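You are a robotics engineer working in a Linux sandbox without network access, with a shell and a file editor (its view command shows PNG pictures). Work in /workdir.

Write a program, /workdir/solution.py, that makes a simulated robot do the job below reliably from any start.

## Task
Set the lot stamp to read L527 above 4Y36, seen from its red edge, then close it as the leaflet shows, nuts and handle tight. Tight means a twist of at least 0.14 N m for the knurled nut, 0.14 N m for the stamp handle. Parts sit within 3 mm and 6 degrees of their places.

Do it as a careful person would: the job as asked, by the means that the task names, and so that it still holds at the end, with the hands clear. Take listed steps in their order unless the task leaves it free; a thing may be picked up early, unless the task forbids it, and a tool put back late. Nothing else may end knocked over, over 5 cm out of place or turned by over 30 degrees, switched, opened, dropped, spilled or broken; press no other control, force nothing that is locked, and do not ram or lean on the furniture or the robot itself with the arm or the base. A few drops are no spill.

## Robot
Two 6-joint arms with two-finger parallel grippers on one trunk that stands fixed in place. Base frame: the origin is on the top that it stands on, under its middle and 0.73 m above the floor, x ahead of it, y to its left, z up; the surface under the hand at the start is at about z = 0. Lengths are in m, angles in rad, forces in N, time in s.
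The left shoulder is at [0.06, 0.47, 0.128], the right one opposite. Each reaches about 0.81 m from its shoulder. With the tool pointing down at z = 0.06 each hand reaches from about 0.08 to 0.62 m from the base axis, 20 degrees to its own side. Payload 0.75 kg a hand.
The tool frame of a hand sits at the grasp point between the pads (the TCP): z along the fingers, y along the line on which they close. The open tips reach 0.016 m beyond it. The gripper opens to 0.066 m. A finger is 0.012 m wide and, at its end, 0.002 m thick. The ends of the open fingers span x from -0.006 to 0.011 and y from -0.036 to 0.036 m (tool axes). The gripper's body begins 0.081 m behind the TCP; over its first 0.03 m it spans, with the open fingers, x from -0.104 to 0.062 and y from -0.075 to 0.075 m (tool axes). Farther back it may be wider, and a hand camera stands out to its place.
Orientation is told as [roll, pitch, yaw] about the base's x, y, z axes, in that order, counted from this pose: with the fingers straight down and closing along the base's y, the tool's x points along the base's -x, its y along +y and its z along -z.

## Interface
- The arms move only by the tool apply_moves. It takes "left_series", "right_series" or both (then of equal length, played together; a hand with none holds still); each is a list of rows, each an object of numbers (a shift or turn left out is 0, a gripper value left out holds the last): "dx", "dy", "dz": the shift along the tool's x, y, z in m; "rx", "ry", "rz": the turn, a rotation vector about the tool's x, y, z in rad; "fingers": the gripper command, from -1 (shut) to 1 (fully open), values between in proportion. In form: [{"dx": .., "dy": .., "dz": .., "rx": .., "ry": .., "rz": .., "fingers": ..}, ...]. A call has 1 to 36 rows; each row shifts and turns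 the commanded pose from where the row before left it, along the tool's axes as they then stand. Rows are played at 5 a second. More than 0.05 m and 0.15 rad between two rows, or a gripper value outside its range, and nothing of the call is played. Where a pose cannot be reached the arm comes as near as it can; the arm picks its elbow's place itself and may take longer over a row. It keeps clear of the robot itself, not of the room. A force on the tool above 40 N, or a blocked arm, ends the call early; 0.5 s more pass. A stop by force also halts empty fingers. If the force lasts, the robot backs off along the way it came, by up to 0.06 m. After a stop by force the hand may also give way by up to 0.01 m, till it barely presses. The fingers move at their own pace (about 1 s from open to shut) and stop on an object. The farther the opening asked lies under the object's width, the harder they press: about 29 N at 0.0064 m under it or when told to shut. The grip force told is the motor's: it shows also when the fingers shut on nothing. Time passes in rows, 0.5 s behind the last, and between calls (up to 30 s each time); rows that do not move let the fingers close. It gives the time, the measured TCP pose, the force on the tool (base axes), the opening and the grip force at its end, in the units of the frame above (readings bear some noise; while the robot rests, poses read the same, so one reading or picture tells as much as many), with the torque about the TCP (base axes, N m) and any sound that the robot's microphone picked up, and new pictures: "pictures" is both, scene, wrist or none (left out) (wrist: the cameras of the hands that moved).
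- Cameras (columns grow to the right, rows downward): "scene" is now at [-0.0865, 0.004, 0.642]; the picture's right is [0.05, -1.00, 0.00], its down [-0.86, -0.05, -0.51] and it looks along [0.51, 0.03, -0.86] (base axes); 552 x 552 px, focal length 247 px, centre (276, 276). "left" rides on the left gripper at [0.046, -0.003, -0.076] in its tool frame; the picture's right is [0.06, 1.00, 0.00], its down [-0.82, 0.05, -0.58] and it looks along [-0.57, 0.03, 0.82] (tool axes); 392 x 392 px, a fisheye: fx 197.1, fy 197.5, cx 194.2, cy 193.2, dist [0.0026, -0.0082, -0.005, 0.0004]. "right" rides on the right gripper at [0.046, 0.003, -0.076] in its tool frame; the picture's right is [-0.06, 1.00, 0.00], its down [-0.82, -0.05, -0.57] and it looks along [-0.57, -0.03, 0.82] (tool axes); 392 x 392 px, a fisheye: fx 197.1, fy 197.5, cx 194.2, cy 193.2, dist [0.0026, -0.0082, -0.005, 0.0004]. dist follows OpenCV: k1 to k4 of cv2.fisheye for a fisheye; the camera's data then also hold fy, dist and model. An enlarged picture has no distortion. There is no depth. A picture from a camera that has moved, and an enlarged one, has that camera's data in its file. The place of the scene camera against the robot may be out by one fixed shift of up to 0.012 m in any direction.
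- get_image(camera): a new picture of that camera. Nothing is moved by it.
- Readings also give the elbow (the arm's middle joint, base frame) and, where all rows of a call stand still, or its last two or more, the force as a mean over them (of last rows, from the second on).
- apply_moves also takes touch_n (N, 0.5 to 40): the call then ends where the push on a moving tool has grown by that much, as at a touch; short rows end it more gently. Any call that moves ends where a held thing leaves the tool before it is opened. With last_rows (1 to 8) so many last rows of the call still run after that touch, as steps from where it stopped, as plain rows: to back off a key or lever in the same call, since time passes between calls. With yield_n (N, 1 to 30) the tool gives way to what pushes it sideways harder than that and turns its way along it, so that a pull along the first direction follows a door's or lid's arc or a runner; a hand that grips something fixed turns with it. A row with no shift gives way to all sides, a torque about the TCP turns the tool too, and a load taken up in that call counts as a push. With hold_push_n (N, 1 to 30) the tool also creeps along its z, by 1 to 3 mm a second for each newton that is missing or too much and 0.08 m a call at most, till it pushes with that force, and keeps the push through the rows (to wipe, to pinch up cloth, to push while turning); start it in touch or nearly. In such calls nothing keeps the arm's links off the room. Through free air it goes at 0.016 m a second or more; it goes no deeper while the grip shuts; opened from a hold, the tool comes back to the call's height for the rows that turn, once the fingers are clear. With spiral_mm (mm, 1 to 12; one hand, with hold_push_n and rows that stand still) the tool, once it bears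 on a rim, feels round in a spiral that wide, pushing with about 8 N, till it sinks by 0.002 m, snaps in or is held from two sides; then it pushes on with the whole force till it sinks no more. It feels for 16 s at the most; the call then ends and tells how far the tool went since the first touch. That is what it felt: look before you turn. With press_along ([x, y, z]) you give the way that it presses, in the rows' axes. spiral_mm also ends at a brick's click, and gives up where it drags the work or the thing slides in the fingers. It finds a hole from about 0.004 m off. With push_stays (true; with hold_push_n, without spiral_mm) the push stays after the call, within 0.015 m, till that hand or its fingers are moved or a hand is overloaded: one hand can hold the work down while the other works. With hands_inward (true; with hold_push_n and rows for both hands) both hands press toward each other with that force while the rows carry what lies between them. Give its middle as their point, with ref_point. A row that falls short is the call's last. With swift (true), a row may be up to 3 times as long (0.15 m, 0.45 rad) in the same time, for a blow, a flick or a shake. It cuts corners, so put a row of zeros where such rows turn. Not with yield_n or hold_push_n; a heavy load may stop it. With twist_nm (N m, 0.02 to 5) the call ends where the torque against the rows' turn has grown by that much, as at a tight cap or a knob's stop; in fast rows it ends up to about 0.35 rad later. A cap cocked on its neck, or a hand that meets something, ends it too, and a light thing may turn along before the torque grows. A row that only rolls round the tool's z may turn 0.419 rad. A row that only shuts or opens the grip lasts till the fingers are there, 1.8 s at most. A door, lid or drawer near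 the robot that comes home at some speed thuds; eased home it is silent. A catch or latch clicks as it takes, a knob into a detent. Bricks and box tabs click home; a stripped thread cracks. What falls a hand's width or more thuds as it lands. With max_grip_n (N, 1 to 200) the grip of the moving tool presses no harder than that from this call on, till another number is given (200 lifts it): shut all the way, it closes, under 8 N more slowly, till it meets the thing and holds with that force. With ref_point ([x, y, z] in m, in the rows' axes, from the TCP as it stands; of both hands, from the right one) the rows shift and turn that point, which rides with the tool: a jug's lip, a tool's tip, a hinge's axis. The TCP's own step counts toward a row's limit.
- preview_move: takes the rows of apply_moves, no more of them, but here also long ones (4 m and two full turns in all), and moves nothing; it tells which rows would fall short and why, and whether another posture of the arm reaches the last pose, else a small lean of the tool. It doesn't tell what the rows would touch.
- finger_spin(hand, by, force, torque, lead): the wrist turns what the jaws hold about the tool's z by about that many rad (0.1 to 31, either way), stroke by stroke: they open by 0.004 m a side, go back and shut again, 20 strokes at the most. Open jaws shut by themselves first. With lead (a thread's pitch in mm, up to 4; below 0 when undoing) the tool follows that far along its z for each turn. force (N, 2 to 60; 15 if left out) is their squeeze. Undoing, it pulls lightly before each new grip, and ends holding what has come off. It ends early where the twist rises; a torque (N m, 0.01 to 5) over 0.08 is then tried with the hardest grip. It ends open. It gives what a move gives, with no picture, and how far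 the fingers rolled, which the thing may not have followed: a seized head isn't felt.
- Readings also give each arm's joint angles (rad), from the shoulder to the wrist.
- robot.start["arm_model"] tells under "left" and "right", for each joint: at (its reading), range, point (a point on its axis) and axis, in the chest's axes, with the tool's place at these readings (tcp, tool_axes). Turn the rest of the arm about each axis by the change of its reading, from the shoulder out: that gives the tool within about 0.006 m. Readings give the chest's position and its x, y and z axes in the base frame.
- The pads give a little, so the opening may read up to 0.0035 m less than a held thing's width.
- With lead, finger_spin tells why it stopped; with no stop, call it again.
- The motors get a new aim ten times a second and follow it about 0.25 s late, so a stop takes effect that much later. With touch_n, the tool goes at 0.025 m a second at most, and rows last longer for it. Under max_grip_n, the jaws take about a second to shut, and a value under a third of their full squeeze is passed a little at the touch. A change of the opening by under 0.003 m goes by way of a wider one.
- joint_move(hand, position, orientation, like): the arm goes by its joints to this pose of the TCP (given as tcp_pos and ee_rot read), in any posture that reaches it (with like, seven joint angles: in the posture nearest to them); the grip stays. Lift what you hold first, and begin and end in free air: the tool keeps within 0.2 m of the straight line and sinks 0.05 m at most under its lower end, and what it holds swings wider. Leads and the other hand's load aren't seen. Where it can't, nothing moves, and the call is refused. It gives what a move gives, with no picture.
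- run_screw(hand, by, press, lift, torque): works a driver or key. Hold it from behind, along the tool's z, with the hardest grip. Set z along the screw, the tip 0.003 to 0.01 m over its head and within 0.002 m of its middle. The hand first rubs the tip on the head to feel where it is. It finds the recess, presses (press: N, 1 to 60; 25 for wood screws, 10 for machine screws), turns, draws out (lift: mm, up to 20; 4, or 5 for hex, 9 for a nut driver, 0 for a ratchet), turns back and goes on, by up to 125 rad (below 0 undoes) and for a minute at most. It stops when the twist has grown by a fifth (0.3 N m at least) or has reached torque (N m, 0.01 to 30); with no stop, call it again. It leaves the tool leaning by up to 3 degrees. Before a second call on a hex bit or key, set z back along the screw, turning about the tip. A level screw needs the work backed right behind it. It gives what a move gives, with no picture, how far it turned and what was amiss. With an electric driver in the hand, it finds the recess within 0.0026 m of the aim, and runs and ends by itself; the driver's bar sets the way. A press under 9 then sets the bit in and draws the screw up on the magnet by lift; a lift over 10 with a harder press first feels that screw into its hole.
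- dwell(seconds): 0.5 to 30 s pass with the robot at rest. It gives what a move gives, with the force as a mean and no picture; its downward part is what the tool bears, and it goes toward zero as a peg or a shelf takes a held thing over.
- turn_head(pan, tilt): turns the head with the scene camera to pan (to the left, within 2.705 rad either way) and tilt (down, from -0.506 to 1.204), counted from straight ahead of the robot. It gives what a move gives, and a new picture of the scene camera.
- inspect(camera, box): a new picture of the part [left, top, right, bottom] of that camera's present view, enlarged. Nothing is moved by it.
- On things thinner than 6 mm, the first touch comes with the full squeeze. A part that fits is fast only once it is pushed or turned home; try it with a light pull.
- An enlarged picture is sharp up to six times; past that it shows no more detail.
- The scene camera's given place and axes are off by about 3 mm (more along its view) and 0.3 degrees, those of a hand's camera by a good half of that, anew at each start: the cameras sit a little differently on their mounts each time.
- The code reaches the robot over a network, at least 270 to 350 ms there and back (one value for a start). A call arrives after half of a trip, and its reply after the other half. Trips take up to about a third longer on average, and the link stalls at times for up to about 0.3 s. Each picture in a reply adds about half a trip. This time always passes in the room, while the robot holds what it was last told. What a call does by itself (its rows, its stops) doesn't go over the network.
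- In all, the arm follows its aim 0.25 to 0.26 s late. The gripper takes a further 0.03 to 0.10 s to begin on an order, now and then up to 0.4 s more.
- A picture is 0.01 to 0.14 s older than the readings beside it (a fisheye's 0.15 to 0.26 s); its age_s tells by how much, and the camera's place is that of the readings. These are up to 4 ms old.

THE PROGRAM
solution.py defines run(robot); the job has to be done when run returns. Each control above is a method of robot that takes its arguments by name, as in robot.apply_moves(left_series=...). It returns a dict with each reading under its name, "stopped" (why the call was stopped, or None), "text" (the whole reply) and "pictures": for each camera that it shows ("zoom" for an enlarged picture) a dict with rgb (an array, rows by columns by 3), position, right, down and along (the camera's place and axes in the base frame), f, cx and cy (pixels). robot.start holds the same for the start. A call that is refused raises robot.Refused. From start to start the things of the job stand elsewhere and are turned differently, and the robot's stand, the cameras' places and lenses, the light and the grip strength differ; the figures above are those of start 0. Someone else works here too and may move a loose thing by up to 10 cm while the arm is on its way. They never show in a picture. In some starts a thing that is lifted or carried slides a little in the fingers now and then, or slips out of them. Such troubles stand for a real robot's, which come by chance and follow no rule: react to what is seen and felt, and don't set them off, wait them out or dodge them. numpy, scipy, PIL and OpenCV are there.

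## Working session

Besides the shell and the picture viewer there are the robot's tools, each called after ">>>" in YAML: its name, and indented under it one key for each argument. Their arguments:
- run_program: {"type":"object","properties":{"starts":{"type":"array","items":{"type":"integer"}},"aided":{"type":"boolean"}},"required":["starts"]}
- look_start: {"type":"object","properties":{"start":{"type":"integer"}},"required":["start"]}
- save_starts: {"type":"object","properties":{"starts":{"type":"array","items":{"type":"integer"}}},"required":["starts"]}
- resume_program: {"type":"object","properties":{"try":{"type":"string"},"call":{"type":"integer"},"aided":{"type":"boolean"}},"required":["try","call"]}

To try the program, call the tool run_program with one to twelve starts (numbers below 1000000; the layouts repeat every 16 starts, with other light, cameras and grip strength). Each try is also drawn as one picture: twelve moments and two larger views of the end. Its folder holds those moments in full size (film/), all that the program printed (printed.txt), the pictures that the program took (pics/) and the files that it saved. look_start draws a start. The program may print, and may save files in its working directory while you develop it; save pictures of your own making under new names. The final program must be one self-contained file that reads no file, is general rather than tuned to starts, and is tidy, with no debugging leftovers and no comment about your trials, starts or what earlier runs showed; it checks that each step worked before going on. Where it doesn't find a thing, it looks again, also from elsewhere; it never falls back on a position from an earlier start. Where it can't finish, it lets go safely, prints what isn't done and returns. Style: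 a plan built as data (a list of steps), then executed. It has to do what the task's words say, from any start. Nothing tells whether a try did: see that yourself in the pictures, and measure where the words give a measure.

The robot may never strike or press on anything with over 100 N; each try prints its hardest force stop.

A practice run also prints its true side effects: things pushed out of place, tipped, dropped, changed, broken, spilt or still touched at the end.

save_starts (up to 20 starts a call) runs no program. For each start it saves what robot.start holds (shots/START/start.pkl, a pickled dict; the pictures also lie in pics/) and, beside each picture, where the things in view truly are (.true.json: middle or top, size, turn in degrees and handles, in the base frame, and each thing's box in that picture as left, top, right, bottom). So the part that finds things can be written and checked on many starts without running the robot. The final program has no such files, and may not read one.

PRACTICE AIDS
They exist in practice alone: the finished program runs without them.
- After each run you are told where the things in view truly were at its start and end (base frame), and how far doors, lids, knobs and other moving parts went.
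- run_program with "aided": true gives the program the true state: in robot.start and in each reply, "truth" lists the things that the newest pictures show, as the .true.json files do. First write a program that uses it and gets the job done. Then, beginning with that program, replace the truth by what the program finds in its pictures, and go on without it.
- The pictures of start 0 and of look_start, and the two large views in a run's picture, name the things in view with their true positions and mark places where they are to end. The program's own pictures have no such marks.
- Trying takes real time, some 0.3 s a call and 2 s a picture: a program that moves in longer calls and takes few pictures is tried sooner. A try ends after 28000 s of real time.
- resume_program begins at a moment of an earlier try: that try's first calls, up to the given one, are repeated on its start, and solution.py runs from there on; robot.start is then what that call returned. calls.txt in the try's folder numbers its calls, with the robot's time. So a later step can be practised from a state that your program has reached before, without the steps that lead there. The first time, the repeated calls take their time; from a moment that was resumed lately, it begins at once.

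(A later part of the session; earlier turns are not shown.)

```bash
cd /workdir; ls; wc -l src/*.py dev/*.py; cat mk.sh
```

```text
__pycache__
dev
mk.sh
mont.py
pics
runs
shots
solution.py
src
start0
tab.py
    82 src/a_geom.py
   146 src/b_shapes.py
   172 src/c_view.py
   277 src/d_arm.py
   123 src/e_bench.py
    99 src/e_signs.py
   184 src/f_survey.py
   181 src/g_hand.py
    33 src/h_job.py
    46 dev/data.py
    24 dev/e1.py
    27 dev/e2.py
    52 dev/e3.py
    15 dev/e4.py
    57 dev/e5.py
    84 dev/e6.py
     7 dev/e7.py
    14 dev/ed.py
    16 dev/fits.py
    28 dev/lib.py
    27 dev/logw.py
    18 dev/m.py
    10 dev/mkstate.py
    28 dev/s1.py
    29 dev/shapeopt.py
     2 dev/state.py
    27 dev/sv.py
    23 dev/t1.py
    23 dev/t10.py
    10 dev/t11.py
    12 dev/t12.py
    24 dev/t13.py
    20 dev/t14.py
    32 dev/t15.py
     9 dev/t16.py
    22 dev/t17.py
    11 dev/t18.py
     9 dev/t19.py
    23 dev/t2.py
    25 dev/t20.py
    12 dev/t21.py
    14 dev/t22.py
    13 dev/t3.py
    14 dev/t4.py
    38 dev/t5.py
    24 dev/t6.py
    17 dev/t7.py
    16 dev/t8.py
     8 dev/t9.py
     7 dev/tr.py
    39 dev/x_base.py
    29 dev/xc.py
  2282 total
#!/bin/sh
cd /workdir; cat src/*.py "$@" > solution.py; python3 -m py_compile solution.py; date
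```

```bash
cd /workdir; cat src/a_geom.py src/b_shapes.py
```

```text
import functools
import itertools

import cv2
import numpy as np
from scipy import ndimage
from scipy.optimize import least_squares
from scipy.spatial import cKDTree
from scipy.spatial.transform import Rotation

MM = 0.001
DEG = np.pi / 180
X, Y, Z = np.eye(3)


# ---------------------------------------------------------------- poses

def pose(position=(0, 0, 0), axes=None):
    T = np.eye(4)
    T[:3, 3] = position
    if axes is not None:
        T[:3, :3] = axes
    return T


def rot(vector):
    return cv2.Rodrigues(np.asarray(vector, float))[0]


def rotvec(axes):
    return Rotation.from_matrix(axes[:3, :3]).as_rotvec()


def inv(T):
    return pose(-T[:3, :3].T @ T[:3, 3], T[:3, :3].T)


def carry(T, points):
    return np.asarray(points) @ T[:3, :3].T + T[:3, 3]


def norm(vector):
    return np.linalg.norm(vector, axis=-1)


def unit(vector):
    return vector / np.maximum(norm(vector), 1e-12)[..., None]


def wrap(angle):
    return (angle + np.pi) % (2 * np.pi) - np.pi


def nudged(T, change):
    """T shifted and turned about its own origin by a six-vector in the outer axes."""
    return pose(T[:3, 3] + change[:3], rot(change[3:]) @ T[:3, :3])


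def gap(T, start):
    """The six-vector that nudges start into T."""
    return np.r_[T[:3, 3] - start[:3, 3], rotvec(T[:3, :3] @ start[:3, :3].T)]


def raised(T, height):
    return pose(height * Z) @ T


def yaw_of(T):
    return np.arctan2(T[1, 0], T[0, 0])


def flat(position, yaw):
    return pose(position, rot(yaw * Z))


def angle_between(a, b):
    return np.arctan2(norm(np.cross(a, b)), a @ b)


def swing(a, b):
    """The shortest turn that takes direction a to direction b."""
    return rot(unit(np.cross(a, b)) * angle_between(a, b))


# ---------------------------------------------------------------- shapes of the parts

class Shape:
    """A rigid body of boxes, box-shaped cuts and turned profiles, given in millimetres."""

    RAY = np.r_[0.3, 0.7, 1.2, 2, 3, 4, np.arange(5.5, 30, 2), np.arange(31, 75, 4)] * MM

    def __init__(self, boxes=(), cuts=(), turned=(), bores=(), spacing=2.0):
        self.spacing = spacing * MM
        self.boxes = [np.array(b, float) * MM for b in boxes]
        self.cuts = [np.array(b, float) * MM for b in cuts]
        self.turned = [(np.array(at, float) * MM, np.array(rz, float) * MM) for at, rz in turned]
        edges = [edge for box in self.boxes + self.cuts for edge in self.box_edges(box)]
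        edges += [self.ring(at, r, z) for at, profile in self.turned for r, z in profile]
        edges += [self.ring(np.array(at) * MM, r * MM, z * MM) for at, r, z in bores]
        self.points, self.tangents = (np.concatenate(part) for part in zip(*edges))
        self.low, self.high = self.points.min(0), self.points.max(0)
        self.middle = (self.low + self.high) / 2
        self.corners = np.array(list(itertools.product(*zip(self.low, self.high))))

    def line(self, a, b):
        count = max(1, round(norm(b - a) / self.spacing))
        share = (np.arange(count)[:, None] + 0.5) / count
        return a + share * (b - a), np.tile(unit(b - a), (count, 1))

    def ring(self, at, radius, z):
        count = max(12, round(2 * np.pi * radius / self.spacing))
        angle = np.arange(count)[:, None] * 2 * np.pi / count
        return (np.r_[at, z] + radius * (np.cos(angle) * X + np.sin(angle) * Y),
                np.cos(angle) * Y - np.sin(angle) * X)

    def box_edges(self, box):
        corners = np.array(list(itertools.product(*box.T)))
        return [self.line(a, b) for a, b in itertools.combinations(corners, 2)
                if np.count_nonzero(a != b) == 1]

    def solid(self, points, margin=-0.02 * MM):
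        x, y, z = np.moveaxis(points, -1, 0)

        def within(box, extra):
            (x0, y0, z0), (x1, y1, z1) = box[0] - extra, box[1] + extra
            return (x > x0) & (x < x1) & (y > y0) & (y < y1) & (z > z0) & (z < z1)

        inside = np.zeros(x.shape, bool)
        for box in self.boxes:
            inside |= within(box, margin)
        for cut in self.cuts:
            inside &= ~within(cut, np.array([-margin, -margin, 1]))
        for at, profile in self.turned:
            radius = np.interp(z, profile[:, 1], profile[:, 0])
            inside |= ((np.hypot(x - at[0], y - at[1]) < radius + margin)
                       & (z > profile[0, 1] - margin) & (z < profile[-1, 1] + margin))
        return inside

    def hides(self, points, eye, margin=-0.02 * MM):
        rays = points[:, None] + self.RAY[:, None] * unit(eye - points)[:, None]
        near = np.all((rays > self.low - 3 * MM) & (rays < self.high + 3 * MM), axis=-1)
        near[near] = self.solid(rays[near], margin)
        return near.any(1)

    def outline(self, eye):
        """Points and tangents of the edges and rims that show from eye."""
        edges = [(self.points, self.tangents)]
        for at, profile in self.turned:
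            toward = eye[:2] - at
            for (r0, z0), (r1, z1) in zip(profile, profile[1:]):
                cosine = (r0 + (r1 - r0) / (z1 - z0) * (eye[2] - z0)) / max(norm(toward), 1e-9)
                for side in (-1, 1) if abs(cosine) < 1 else ():
                    angle = np.arctan2(toward[1], toward[0]) + side * np.arccos(cosine)
                    out = np.cos(angle) * X + np.sin(angle) * Y
                    edges.append(self.line(np.r_[at, z0] + r0 * out, np.r_[at, z1] + r1 * out))
        points, tangents = (np.concatenate(part) for part in zip(*edges))
        shown = ~self.hides(points, eye)
        return points[shown], tangents[shown]

    def distance(self, points):
        """How far points lie outside the body, with cuts and waists taken as filled."""
        excesses = [np.abs(points - box.mean(0)) - np.ptp(box, axis=0) / 2 for box in self.boxes]
        for at, profile in self.turned:
            bottom, top = profile[[0, -1], 1]
            excesses.append(np.c_[norm(points[:, :2] - at) - profile[:, 0].max(),
                                  np.abs(points[:, 2] - (top + bottom) / 2) - (top - bottom) / 2])
        return np.min([norm(np.maximum(e, 0)) + np.minimum(e.max(1), 0) for e in excesses], axis=0)


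class Lines(Shape):
    """Edges that always show, given as chains of corners."""

    def __init__(self, chains, spacing):
        self.spacing = spacing * MM
        edges = [self.line(a, b) for chain in chains for a, b in zip(chain, chain[1:])]
        self.points, self.tangents = (np.concatenate(part) for part in zip(*edges))
        self.middle = self.points.mean(0)

    def outline(self, eye):
        return self.points, self.tangents


class Fingers(Lines):
    """The two fingers at one opening, in the tool's axes: their silhouette and their cross-sections."""

    RIM = np.array([(15.1, 16.2, -15), (9.3, 1.7, 16), (9.3, 0, 16), (-0.8, 0, 16), (-11.4, 2.9, -15)]) * MM
    SECTIONS = np.array([(-81, -25, 25, 6, 33), (-56, -25, 34, 5, 33), (-42, -21, 22, 5, 29),
                         (16, -0.8, 9.3, 0, 1.7)]) * MM

    def __init__(self, opening):
        self.opening = opening
        super().__init__(self.pair(self.RIM), spacing=2)

    def pair(self, points):
        return [(points + self.opening / 2 * Y) * [1, side, 1] for side in (-1, 1)]

    def skin(self, heights):
        """Points round each finger at the given heights in millimetres."""
        points = []
        for z in np.array(heights) * MM:
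            x0, x1, y0, y1 = (np.interp(z, self.SECTIONS[:, 0], side) for side in self.SECTIONS.T[1:])
            points += [(x, y, z) for x in np.linspace(x0, x1, 2 + int((x1 - x0) / 0.009)) for y in (y0, y1)]
        return self.pair(np.array(points))


POCKETS = [(x, y) for y in (22, -22) for x in (-34.5, -11.5, 11.5, 34.5)]
STUDS = [(-62, 0), (62, 0)]
STUD = Shape(turned=[((0, 0), [(3, 0), (3, 12), (2.1, 13)])], spacing=0.8)
FRAME = Shape(boxes=[[(-76, -43, 4), (76, 43, 13)], [(-76, -45.9, 4), (76, -43, 13)]],
              cuts=[[(x - 7.65, y - 9.65, 4), (x + 7.65, y + 9.65, 13)] for x, y in POCKETS],
              turned=[(at, [(3, 13), (3, 46), (2.1, 47)]) for at in STUDS], spacing=3)
TYPE = Shape(boxes=[[(-9, -11, 13), (9, 11, 28)], [(-7, -9, 3), (7, 9, 13)]], spacing=1.6)
PLATE = Shape(boxes=[[(-76, -40, 1), (76, 40, 6)]], bores=[(at, 3.7, 6) for at in STUDS], spacing=3,
              turned=[((0, 0), [(13, 6), (13, 20)]), ((0, 0), [(4, 20), (4, 31), (3, 32)])])
NUT = Shape(turned=[((0, 0), [(11, 0), (11, 12.5)])], bores=[((0, 0), 3.3, z) for z in (0, 12.5)], spacing=1.6)
HANDLE = Shape(turned=[((0, 0), [(14, 0), (14, 15), (10.5, 25), (19, 34), (19, 49), (11, 58)])], spacing=2.5)
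BOARD = Shape(boxes=[[(-145, -135, 0), (145, 135, 8)]], spacing=8)
RAILS = Shape(boxes=[[(x - 16.5, -115, 8), (x + 16.5, 115, 14)] for x in (-85, 0, 85)], spacing=8)
LEAFLET = Shape(boxes=[[(0, -210, 0), (110, 210, 297)]], spacing=50)
LEAFLET_LEAN = pose(axes=rot(27 * DEG * Y))
LEAFLET_FOOT = Lines([carry(LEAFLET_LEAN, [(0, -0.21, 0.08), (0, -0.21, 0), (0, 0.21, 0), (0, 0.21, 0.08)])], spacing=8)
WALL = Shape(boxes=[[(0, -900, 0), (100, 900, 900)], [(-150, -900, 420), (0, 900, 900)]], spacing=500)
MAST = Shape(boxes=[[(-75, -30, 0), (30, 30, 600)]], turned=[((0, 0), [(56, 0), (56, 50)])], spacing=20)
ARM_BASE = Shape(turned=[((0, 0), [(110, 0), (110, 8)]), ((0, 0), [(68, 8), (68, 165)])], spacing=20)
ARM_FOOT = np.array([(103.5, 20, 6), (103.5, -39, 6), (103.5, -39, 0), (43.5, -99, 0), (-41.5, -99, 0),
                     (-75, -65.5, 0)]) * MM
PALM = Shape(boxes=[[(-22, -72, -108), (25, 72, -81)], [(-22, -24, -108), (62, 24, -78)], [(0, -72, -108), (1, 72, -81)],
                    [(-112, -24, -150), (-22, 24, -94)], [(-28, -38, -225), (35, 38, -108)]], spacing=14)
```

```bash
cd /workdir; cat src/c_view.py src/d_arm.py
```

```text
# ---------------------------------------------------------------- fitting shapes to pictures

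def camera_pose(picture):
    axes = np.stack([picture["right"], picture["down"], picture["along"]], axis=1)
    u, _, vt = np.linalg.svd(axes)
    return pose(picture["position"], u @ vt)


def sample(image, pixels):
    """Bilinear values of an image at an array of (column, row) pairs."""
    pixels = np.asarray(pixels, np.float32)
    table = pixels.reshape(-1, pixels.shape[-2], 2)
    values = np.concatenate([cv2.remap(image, table[i:i + 30000], None, cv2.INTER_LINEAR,
                                       borderMode=cv2.BORDER_REPLICATE)
                             for i in range(0, len(table), 30000)])
    return values.reshape(pixels.shape[:-1] + image.shape[2:])


class View:
    """An undistorted picture with its camera's pose, and the pixels that can be trusted."""

    def __init__(self, picture, camera, blur=0.8):
        self.camera = camera
        self.rgb = picture["rgb"].astype(np.float32)
        self.f = picture["f"]
        self.centre = np.array([picture["cx"], picture["cy"]]) - 0.5
        self.blur = blur
        self.smooth = cv2.GaussianBlur(self.rgb, (0, 0), blur)
        self.clear = np.zeros(self.rgb.shape[:2], np.uint8)
        self.clear[3:-3, 3:-3] = 1

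    @property
    def eye(self):
        return self.camera[:3, 3]

    def project(self, points):
        local = carry(inv(self.camera), points)
        return self.centre + self.f * local[..., :2] / np.maximum(local[..., 2:], 1e-3)

    def ground(self, pixel, z):
        """The point at height z that shows at a pixel."""
        ray = self.camera[:3, :3] @ np.r_[(pixel - self.centre) / self.f, 1]
        return self.eye + ray * (z - self.eye[2]) / min(ray[2], -1e-3)

    def scale(self, point):
        """Pixels to the metre at a point."""
        return self.f / max(carry(inv(self.camera), point)[2], 0.01)

    def shows(self, pixels):
        height, width = self.clear.shape
        index = np.clip(np.rint(pixels), 0, [width - 1, height - 1]).astype(int)
        return self.clear[index[..., 1], index[..., 0]] > 0

    def blank(self, points, margin):
        """Distrust the pixels within the hull of some points."""
        hull = cv2.convexHull(np.rint(self.project(points)).clip(-3e4, 3e4).astype(np.int32))
        cv2.fillConvexPoly(self.clear, hull, 0)
        cv2.polylines(self.clear, [hull], True, 0, int(2 * margin + 1))

    def colours(self, points):
        return sample(self.smooth, self.project(points))

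    def outline(self, shape, T, others=()):
        """A shape's visible edge points in its own axes, with their pixels and edge normals."""
        points, tangents = shape.outline(carry(inv(T), self.eye))
        shown = self.shows(self.project(carry(T, points)))
        for other, where in others:
            back = inv(where)
            shown[shown] = ~other.hides(carry(back @ T, points[shown]), carry(back, self.eye), 0.8 * MM)
        points, tangents = points[shown], tangents[shown]
        pixels = self.project(carry(T, points))
        along = unit(self.project(carry(T, points + 0.1 * MM * tangents)) - pixels)
        return points, pixels, along[:, ::-1] * [-1, 1]

    def edges_across(self, pixels, normals, reach):
        """Offsets and strengths of the picture's edges along each normal."""
        steps = np.arange(-np.ceil(reach) - 2, np.ceil(reach) + 3)
        line = pixels[:, None] + steps[:, None] * normals[:, None]
        aside = 1.5 * self.blur * normals[:, None, ::-1] * [-1, 1]
        profile = sum(sample(self.smooth, line + k * aside) for k in (-1, 0, 1)) / 3
        slope = norm(profile[:, 2:] - profile[:, :-2])
        before, here, after = slope[:, :-2], slope[:, 1:-1], slope[:, 2:]
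        peak = (here > before) & (here >= after) & self.shows(line[:, 2:-2])
        offsets = steps[2:-2] + peak * 0.5 * (after - before) / np.maximum(2 * here - before - after, 1e-6)
        contrast = here * self.blur / (profile[:, 2:-2].mean(-1) + 30)
        return offsets, peak * np.clip((contrast - FAINT_EDGE) / CLEAR_EDGE, 0, 1)


FAINT_EDGE, CLEAR_EDGE = 0.03, 0.10


class Fit:
    """A shape's pose as fitted, what the picture alone tells of it, and how well it matched."""

    def __init__(self, T, information=None, match=0.0, count=0):
        self.pose, self.information, self.match, self.count = T, information, match, count


def uncrowded(pixels, normals, distance):
    """False for edge points with a second, parallel edge too near to be told apart."""
    pairs = cKDTree(pixels).query_pairs(3 * distance, output_type="ndarray")
    a, b = pairs.T
    across = np.abs(np.sum((pixels[b] - pixels[a]) * normals[a], axis=1))
    parallel = np.abs(np.sum(normals[a] * normals[b], axis=1)) > 0.995
    alone = np.ones(len(pixels), bool)
    alone[pairs[parallel & (across > 0.25 * distance) & (across < distance)].ravel()] = False
    return alone


def refine(view, shape, start, spread, others=(), reach=4.0, prior=None):
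    """Pull a shape onto the picture's edges; spread says how far it may be from the prior pose."""
    T, prior = start, start if prior is None else prior
    stiffness = np.diag(np.asarray(spread, float) ** -2.0) if np.ndim(spread) == 1 else np.linalg.inv(spread)
    fine = 0.7 * view.blur
    for width in np.geomspace(max(reach / 2, fine), fine, 4).tolist() + [fine]:
        points, pixels, normals = view.outline(shape, T, others)
        if len(points) < 12:
            return Fit(T)
        offsets, strength = view.edges_across(pixels, normals, 2.5 * width)
        trust = np.where(uncrowded(pixels, normals, 3.5 * view.blur), 1, 0.15)
        rows = np.arange(len(points))
        for _ in range(4):
            world = carry(T, points)
            now = view.project(world)
            misses = offsets - np.sum((now - pixels) * normals, axis=1)[:, None]
            weights = strength / (1 + (misses / (1.5 * width)) ** 2) ** 2
            best = weights.argmax(1)
            miss, weight = misses[rows, best], weights[rows, best]
            pull = np.stack([np.sum((view.project(world + 1e-5 * axis) - now) * normals, axis=1)
                             for axis in (X, Y, Z)], axis=1) / 1e-5
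            jacobian = np.hstack([pull, np.cross(world - T[:3, 3], pull)])
            weighted = jacobian.T * (trust * weight / (2 * width) ** 2)
            information = weighted @ jacobian
            T = nudged(T, np.linalg.solve(information + stiffness, weighted @ miss - stiffness @ gap(T, prior)))
    return Fit(T, information, np.average(weight, weights=trust), len(points))


def sweep(view, shape, poses, reach, others=(), keep=1):
    """The best matches of a shape's outline, each pose being slid up to reach across the picture."""
    middle = carry(poses[0], shape.middle)
    scale = view.scale(middle)
    shrink = min(1.0, 1 / (scale * 0.45 * shape.spacing))
    slide = int(np.ceil(reach * scale * shrink))
    outlines = [view.outline(shape, T, others)[1:] for T in poses]
    if min(len(pixels) for pixels, _ in outlines) < 12:
        return []
    everything = np.concatenate([pixels for pixels, _ in outlines])
    corner = everything.min(0) - (slide + 2) / shrink
    width, height = (np.ptp(everything, axis=0) * shrink + 2 * slide + 6).astype(int)
    grid = corner + np.stack(np.meshgrid(np.arange(width), np.arange(height)), axis=-1) / shrink
    patch = sum(sample(view.smooth, grid + np.array(o) / shrink) for o in itertools.product((-0.3, 0.3), repeat=2))
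    patch = np.log(patch / 4 + 30)
    slopes = np.stack([cv2.Sobel(patch, -1, 1, 0), cv2.Sobel(patch, -1, 0, 1)], axis=-1) / 4
    power = np.sqrt(np.sum(slopes ** 2, axis=(-1, -2))) + 1e-6
    shown = view.shows(grid)
    maps = []
    for angle in np.arange(12) * np.pi / 12:
        agree = (norm(slopes @ np.float32([np.cos(angle), np.sin(angle)])) / power) ** 8
        maps.append(cv2.GaussianBlur(np.where(shown, agree * power ** 2 / (power ** 2 + 0.15 ** 2), np.float32(0.2)), (0, 0), 0.6))
    windows = np.lib.stride_tricks.sliding_window_view(np.stack(maps), (2 * slide + 1,) * 2, axis=(1, 2))
    found = []
    for T, (pixels, normals) in zip(poses, outlines):
        column, row = (np.rint((pixels - corner) * shrink).astype(int) - slide).T
        way = np.rint(np.arctan2(normals[:, 1], normals[:, 0]) * 12 / np.pi).astype(int) % 12
        score = windows[way, row, column].mean(0)
        middle = carry(T, shape.middle)
        for v, u in np.argwhere((score == ndimage.maximum_filter(score, 7)) & (score > 0.85 * score.max())):
            there = view.ground(view.project(middle) + (np.array([u, v]) - slide) / shrink, middle[2])
            found.append((score[v, u], pose(there - middle) @ T))
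    return sorted(found, key=lambda entry: -entry[0])[:keep]


# ---------------------------------------------------------------- the arms

DOWN = np.diag([-1.0, 1.0, -1.0])
FULL_OPENING = 0.066


class Linkage:
    """The kinematics of one arm, from the model that the robot gives of itself."""

    JOINTS = [0, 1, 3, 4, 5, 6]

    def __init__(self, model, chest):
        self.axes = unit(np.array(model["axis"])[self.JOINTS])
        self.points = np.array(model["point"])[self.JOINTS] + chest
        self.limits = np.array(model["range"])[self.JOINTS]
        self.tool = pose(model["tcp"] + chest, Rotation.from_matrix(np.array(model["tool_axes"]).T).as_matrix())
        self.tool, self.points, self.axes = self.chain(-np.array(model["at"])[self.JOINTS])
        self.shoulder, elbow, wrist = self.points[[1, 2, 4]]
        self.upper, self.fore = elbow - self.shoulder, wrist - elbow
        self.wrist = carry(inv(self.tool), wrist)

    def chain(self, q):
        T, points, axes = np.eye(4), [], []
        for angle, point, axis in zip(q, self.points, self.axes):
            points.append(carry(T, point))
            axes.append(T[:3, :3] @ axis)
            turn = rot(angle * axis)
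            T = T @ pose(point - turn @ point, turn)
        return T @ self.tool, np.array(points), np.array(axes)

    def forward(self, q):
        return self.chain(q)[0]

    def jacobian(self, q, point=None):
        T, points, axes = self.chain(q)
        return np.hstack([np.cross(axes, (T[:3, 3] if point is None else point) - points), axes]).T

    def slack(self, T):
        """How much farther the wrist could be stretched from the shoulder."""
        return norm(self.upper) + norm(self.fore) - norm(carry(T, self.wrist) - self.shoulder)

    def rough(self, T):
        """The elbow-up joint angles for a tool pose, in closed form."""
        x, y, z = carry(T, self.wrist) - self.shoulder
        a, b, span = norm(self.upper), norm(self.fore), norm([x, y, z])
        rise = np.arctan2(z, np.hypot(x, y))
        upper = rise + np.arccos(np.clip((a * a + span * span - b * b) / (2 * a * span), -1, 1))
        fore = rise - np.arccos(np.clip((b * b + span * span - a * a) / (2 * b * span), -1, 1))
        q = np.zeros(6)
        q[0] = np.arctan2(y, x) * np.sign(self.axes[0, 2])
        q[1] = np.arctan2(self.upper[2], self.upper[0]) - upper
        q[2] = np.arctan2(self.fore[2], self.fore[0]) - fore - q[1]
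        along = unit(self.fore)
        basis = np.stack([along, Y, np.cross(along, Y)], axis=1)
        arm = rot(q[0] * self.axes[0]) @ rot((q[1] + q[2]) * Y)
        hand = basis.T @ arm.T @ T[:3, :3] @ self.tool[:3, :3].T @ basis
        q[3] = np.arctan2(hand[1, 0], -hand[2, 0]) * np.sign(self.axes[3] @ along)
        q[4] = np.arccos(np.clip(hand[0, 0], -1, 1))
        q[5] = np.arctan2(hand[0, 1], hand[0, 2]) * np.sign(self.axes[5] @ along)
        return q

    def inverse(self, T):
        q = self.rough(T)
        for _ in range(2):
            jacobian = self.jacobian(q)
            q += np.linalg.solve(jacobian.T @ jacobian + 1e-5 * np.eye(6), jacobian.T @ gap(T, self.forward(q)))
        return q


class Friction:
    """Tracks by how much each joint's command has to lead it: an offset and a half-width."""

    def __init__(self):
        self.state = np.array([[0, 0, 0, 0, 0, 0], [2.5, 15, 6.3, 2.2, 3.4, 2.6]]).T * 1e-3
        self.doubt = np.array([np.diag([8e-3, 0.2 * width]) ** 2 for width in self.state[:, 1]])

    def lead(self, direction, reach):
        offset, width = self.state.T.copy()
        offset[1] -= 0.05 * (reach - 0.35)
        width[1] += 0.02 * (reach - 0.35)
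        return offset + direction * width

    def forget(self, amount):
        self.doubt[:, 0, 0] += np.square(amount)

    def learn(self, direction, reach, seen, moved):
        surprise = seen - self.lead(direction, reach)
        for j in np.flatnonzero(moved):
            row = np.array([1, direction[j]])
            gain = self.doubt[j] @ row / (row @ self.doubt[j] @ row + 1.6e-3 ** 2)
            self.state[j] += gain * surprise[j]
            self.doubt[j] -= np.outer(gain, row @ self.doubt[j])


class Arm:
    """One arm with its camera. Poses are true ones: the readings mended by the calibration."""

    def __init__(self, robot, name):
        self.robot, self.name = robot, name
        start = robot.start
        self.links = Linkage(start["arm_model"][name], np.array(start["chest position"]))
        self.friction = Friction()
        self.offsets = np.zeros(6)
        self.calibrated = False
        self.take(start)
        self.command = self.reading
        self.lens = start["pictures"][name]
        self.read_mount = self.seen_mount = self.mount = inv(self.reading) @ camera_pose(self.lens)
        self.mount_doubt = 1.5 * MM

    def take(self, reply):
        def value(key):
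            return np.array(reply[f"{self.name}_{key}"])

        self.reply = reply
        self.reading = pose(value("tcp_pos"), Rotation.from_euler("xyz", value("ee_rot")).as_matrix() @ DOWN)
        self.opening = float(value("gripper_width"))
        self.q = self.links.inverse(self.reading)

    @property
    def tool(self):
        return self.links.forward(self.q + self.offsets)

    def joints_for(self, T):
        return self.links.inverse(T) - self.offsets

    def reach_at(self, q):
        return norm((self.links.chain(q)[1][4] - self.links.shoulder)[:2])

    def reaches(self, T, margin=1.0):
        q = self.links.rough(T) - self.offsets
        low, high = self.links.limits.T
        return (self.links.slack(T) > 0.012 * margin and abs(q[3]) < 2.2 and q[4] > 0.25
                and np.all((q > low + 0.1 * margin) & (q < high - 0.1 * margin)))

    def send(self, commands, opening=None, rest=0, **options):
        """Play commanded poses as rows, then rest for some rows."""
        rows = []
        for target in commands:
            start, way = self.command, gap(target, self.command)
            count = int(max(norm(way[:3]) / 0.048, norm(way[3:]) / 0.145)) + 1
            for i in range(count):
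                following = nudged(start, way * (i + 1) / count)
                step = inv(self.command) @ following
                rows.append(dict(zip(("dx", "dy", "dz", "rx", "ry", "rz"), map(float, gap(step, np.eye(4))))))
                self.command = following
        rows += [{} for _ in range(rest)]
        if opening is not None:
            rows[0]["fingers"] = float(np.clip(2 * opening / FULL_OPENING - 1, -1, 1))
        for i in range(0, len(rows), 36):
            self.take(self.robot.apply_moves(**{f"{self.name}_series": rows[i:i + 36]}, **options))
            if self.reply["stopped"]:
                self.lose_command()
                raise Setback(f"the {self.name} arm stopped: {self.reply['stopped']}")

    def lose_command(self):
        self.command = self.reading
        self.friction.forget(0.01)

    def drive(self, postures, free=True, rest=1, **options):
        """Follow joint postures, with the command leading each joint by its friction."""
        start = last = self.q
        direction, commands = np.zeros(6), []
        for q in postures:
            moving = np.abs(q - last) > 0.6e-3
            direction, last = np.where(moving, np.sign(q - last), direction), np.where(moving, q, last)
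            aim = last + self.friction.lead(direction, self.reach_at(q))
            commands.append(self.links.forward(aim))
        self.send(commands, rest=rest, **options)
        travel = np.abs(last - start)
        self.friction.forget(np.minimum(0.7e-3 + 0.02 * travel.max(), 4e-3) * (direction != 0))
        if free:
            self.friction.learn(direction, self.reach_at(self.q), aim - self.q, direction != 0)

    def line(self, target, step=0.015, start=None):
        start = self.tool if start is None else start
        way = gap(target, start)
        count = int(max(norm(way[:3]) / step, norm(way[3:]) / 0.1)) + 1
        shares = np.r_[0.15, np.arange(1, count + 1)] / count
        return [nudged(start, way * share) for share in shares]

    def follow(self, poses, **options):
        self.drive([self.joints_for(T) for T in poses], **options)

    def go(self, target, step=0.015, **options):
        self.follow(self.line(target, step), **options)

    def settle(self, target, within=0.8 * MM, tries=3):
        for _ in range(tries):
            miss = gap(target, self.tool)
            if norm(miss[:2]) < within and abs(miss[2]) < 1.5 * within and norm(miss[3:]) < 0.7 * DEG:
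                break
            self.follow([target])

    def trim(self, point, miss):
        """Shift a point of the tool a little sideways, and turn it, with the fine wrist joints alone."""
        change, level = np.zeros(6), [0, 1, 5]
        change[3:] = np.linalg.solve(self.links.jacobian(self.q, point)[level, 3:], miss[level])
        self.drive([self.q + change], rest=0)

    def set_fingers(self, opening, **options):
        self.send([], opening=opening, rest=2, **options)

    def zoom(self, points, margin=8):
        """An enlarged picture of this hand's camera that frames the given points."""
        local = carry(inv(self.tool @ self.mount), points)
        off_axis = np.minimum(np.arctan2(norm(local[:, :2]), local[:, 2]), 52 * DEG)
        pixels = [self.lens["cx"], self.lens["cy"]] + self.lens["f"] * unit(local[:, :2]) * off_axis[:, None]
        size = len(self.lens["rgb"])
        half = np.clip(np.ptp(pixels, axis=0).max() / 2 + margin, size / 10, 0.31 * size)
        middle = np.clip((pixels.min(0) + pixels.max(0)) / 2, 0.07 * size + half, 0.93 * size - half)
        box = [int(v) for v in np.r_[middle - half, middle + half]]
        picture = self.robot.inspect(camera=self.name, box=box)["pictures"]["zoom"]
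        self.reading = camera_pose(picture) @ inv(self.read_mount)
        self.q = self.links.inverse(self.reading)
        return picture

    def look(self, points):
        picture = self.zoom(points)
        view = View(picture, self.tool @ self.mount, blur=1.0 if picture["f"] < 700 else 1.3)
        for finger in Fingers(self.opening).skin([16, -42]) + Fingers(self.opening).skin([-42, -50, -56, -65]):
            view.blank(carry(self.tool, finger), 3 + 0.004 * view.f)
        return view

    def find_fingers(self):
        """Tell from the fingers' silhouette where the camera sits on its mount."""
        fingers = Fingers(self.opening)
        view = View(self.zoom(carry(self.tool, fingers.points)), self.read_mount, blur=1.0)
        view.smooth = np.minimum(view.smooth, 110)
        spread = [2 * MM] * 3 + [1e-4] * 3
        starts = [pose(np.array(shift) * MM) for shift in itertools.product((-2, 2), repeat=3)]
        fit = max((refine(view, fingers, T, spread, reach=0.03 * view.f, prior=np.eye(4)) for T in starts),
                  key=lambda fit: fit.match)
        if fit.match > 0.6:
            self.seen_mount = self.mount = inv(fit.pose) @ self.read_mount
            self.mount_doubt = 0.3 * MM
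        return fit.match > 0.6

    def viewing(self, point, distance, yaw, lean=(0, 0, 0), ahead=12 * DEG):
        """The tool pose from which the camera has a point at that distance, ahead of straight below it."""
        T = pointing([0, 0, 0], yaw, lean)
        return pose(point - carry(T, self.mount[:3, 3] + distance * rot(-ahead * Y) @ Z)) @ T

    def bearing(self, point):
        x, y = point[:2] - self.links.shoulder[:2]
        return np.arctan2(y, x)

    def calibrate(self, sightings, prior, spread):
        """Find the joints' offsets and the camera's place from fits of one thing at rest; gives its pose."""
        doubt = np.r_[np.array([2, 2, 2, 3, 3, 4]) * DEG, [self.mount_doubt] * 3, [0.2 * DEG] * 3, spread]
        floor = np.diag([0.25 * MM] * 3 + [0.12 * DEG] * 3) ** 2
        seen = [(q, inv(camera) @ fit.pose,
                 np.linalg.cholesky(np.linalg.inv(np.linalg.inv(fit.information) + floor)).T)
                for q, camera, fit in sightings]

        def unpack(x):
            x = x * doubt
            return x[:6], nudged(np.eye(4), x[6:12]) @ self.seen_mount, nudged(prior, x[12:])

        def misses(x):
            offsets, mount, T = unpack(x)
            return np.concatenate([x] + [weight @ gap(self.links.forward(q + offsets) @ mount @ local, T)
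                                         for q, local, weight in seen])

        result = least_squares(misses, np.zeros(18), loss="soft_l1", f_scale=3, max_nfev=15)
        self.offsets, self.mount, T = unpack(result.x)
        return T, np.sqrt(np.mean(result.fun[18:] ** 2))


class Setback(Exception):
    """A step did not go as meant; it can be tried again after a fresh look."""


def pointing(position, yaw, lean=(0, 0, 0)):
    return pose(position, rot(lean) @ rot(yaw * Z) @ DOWN)
```

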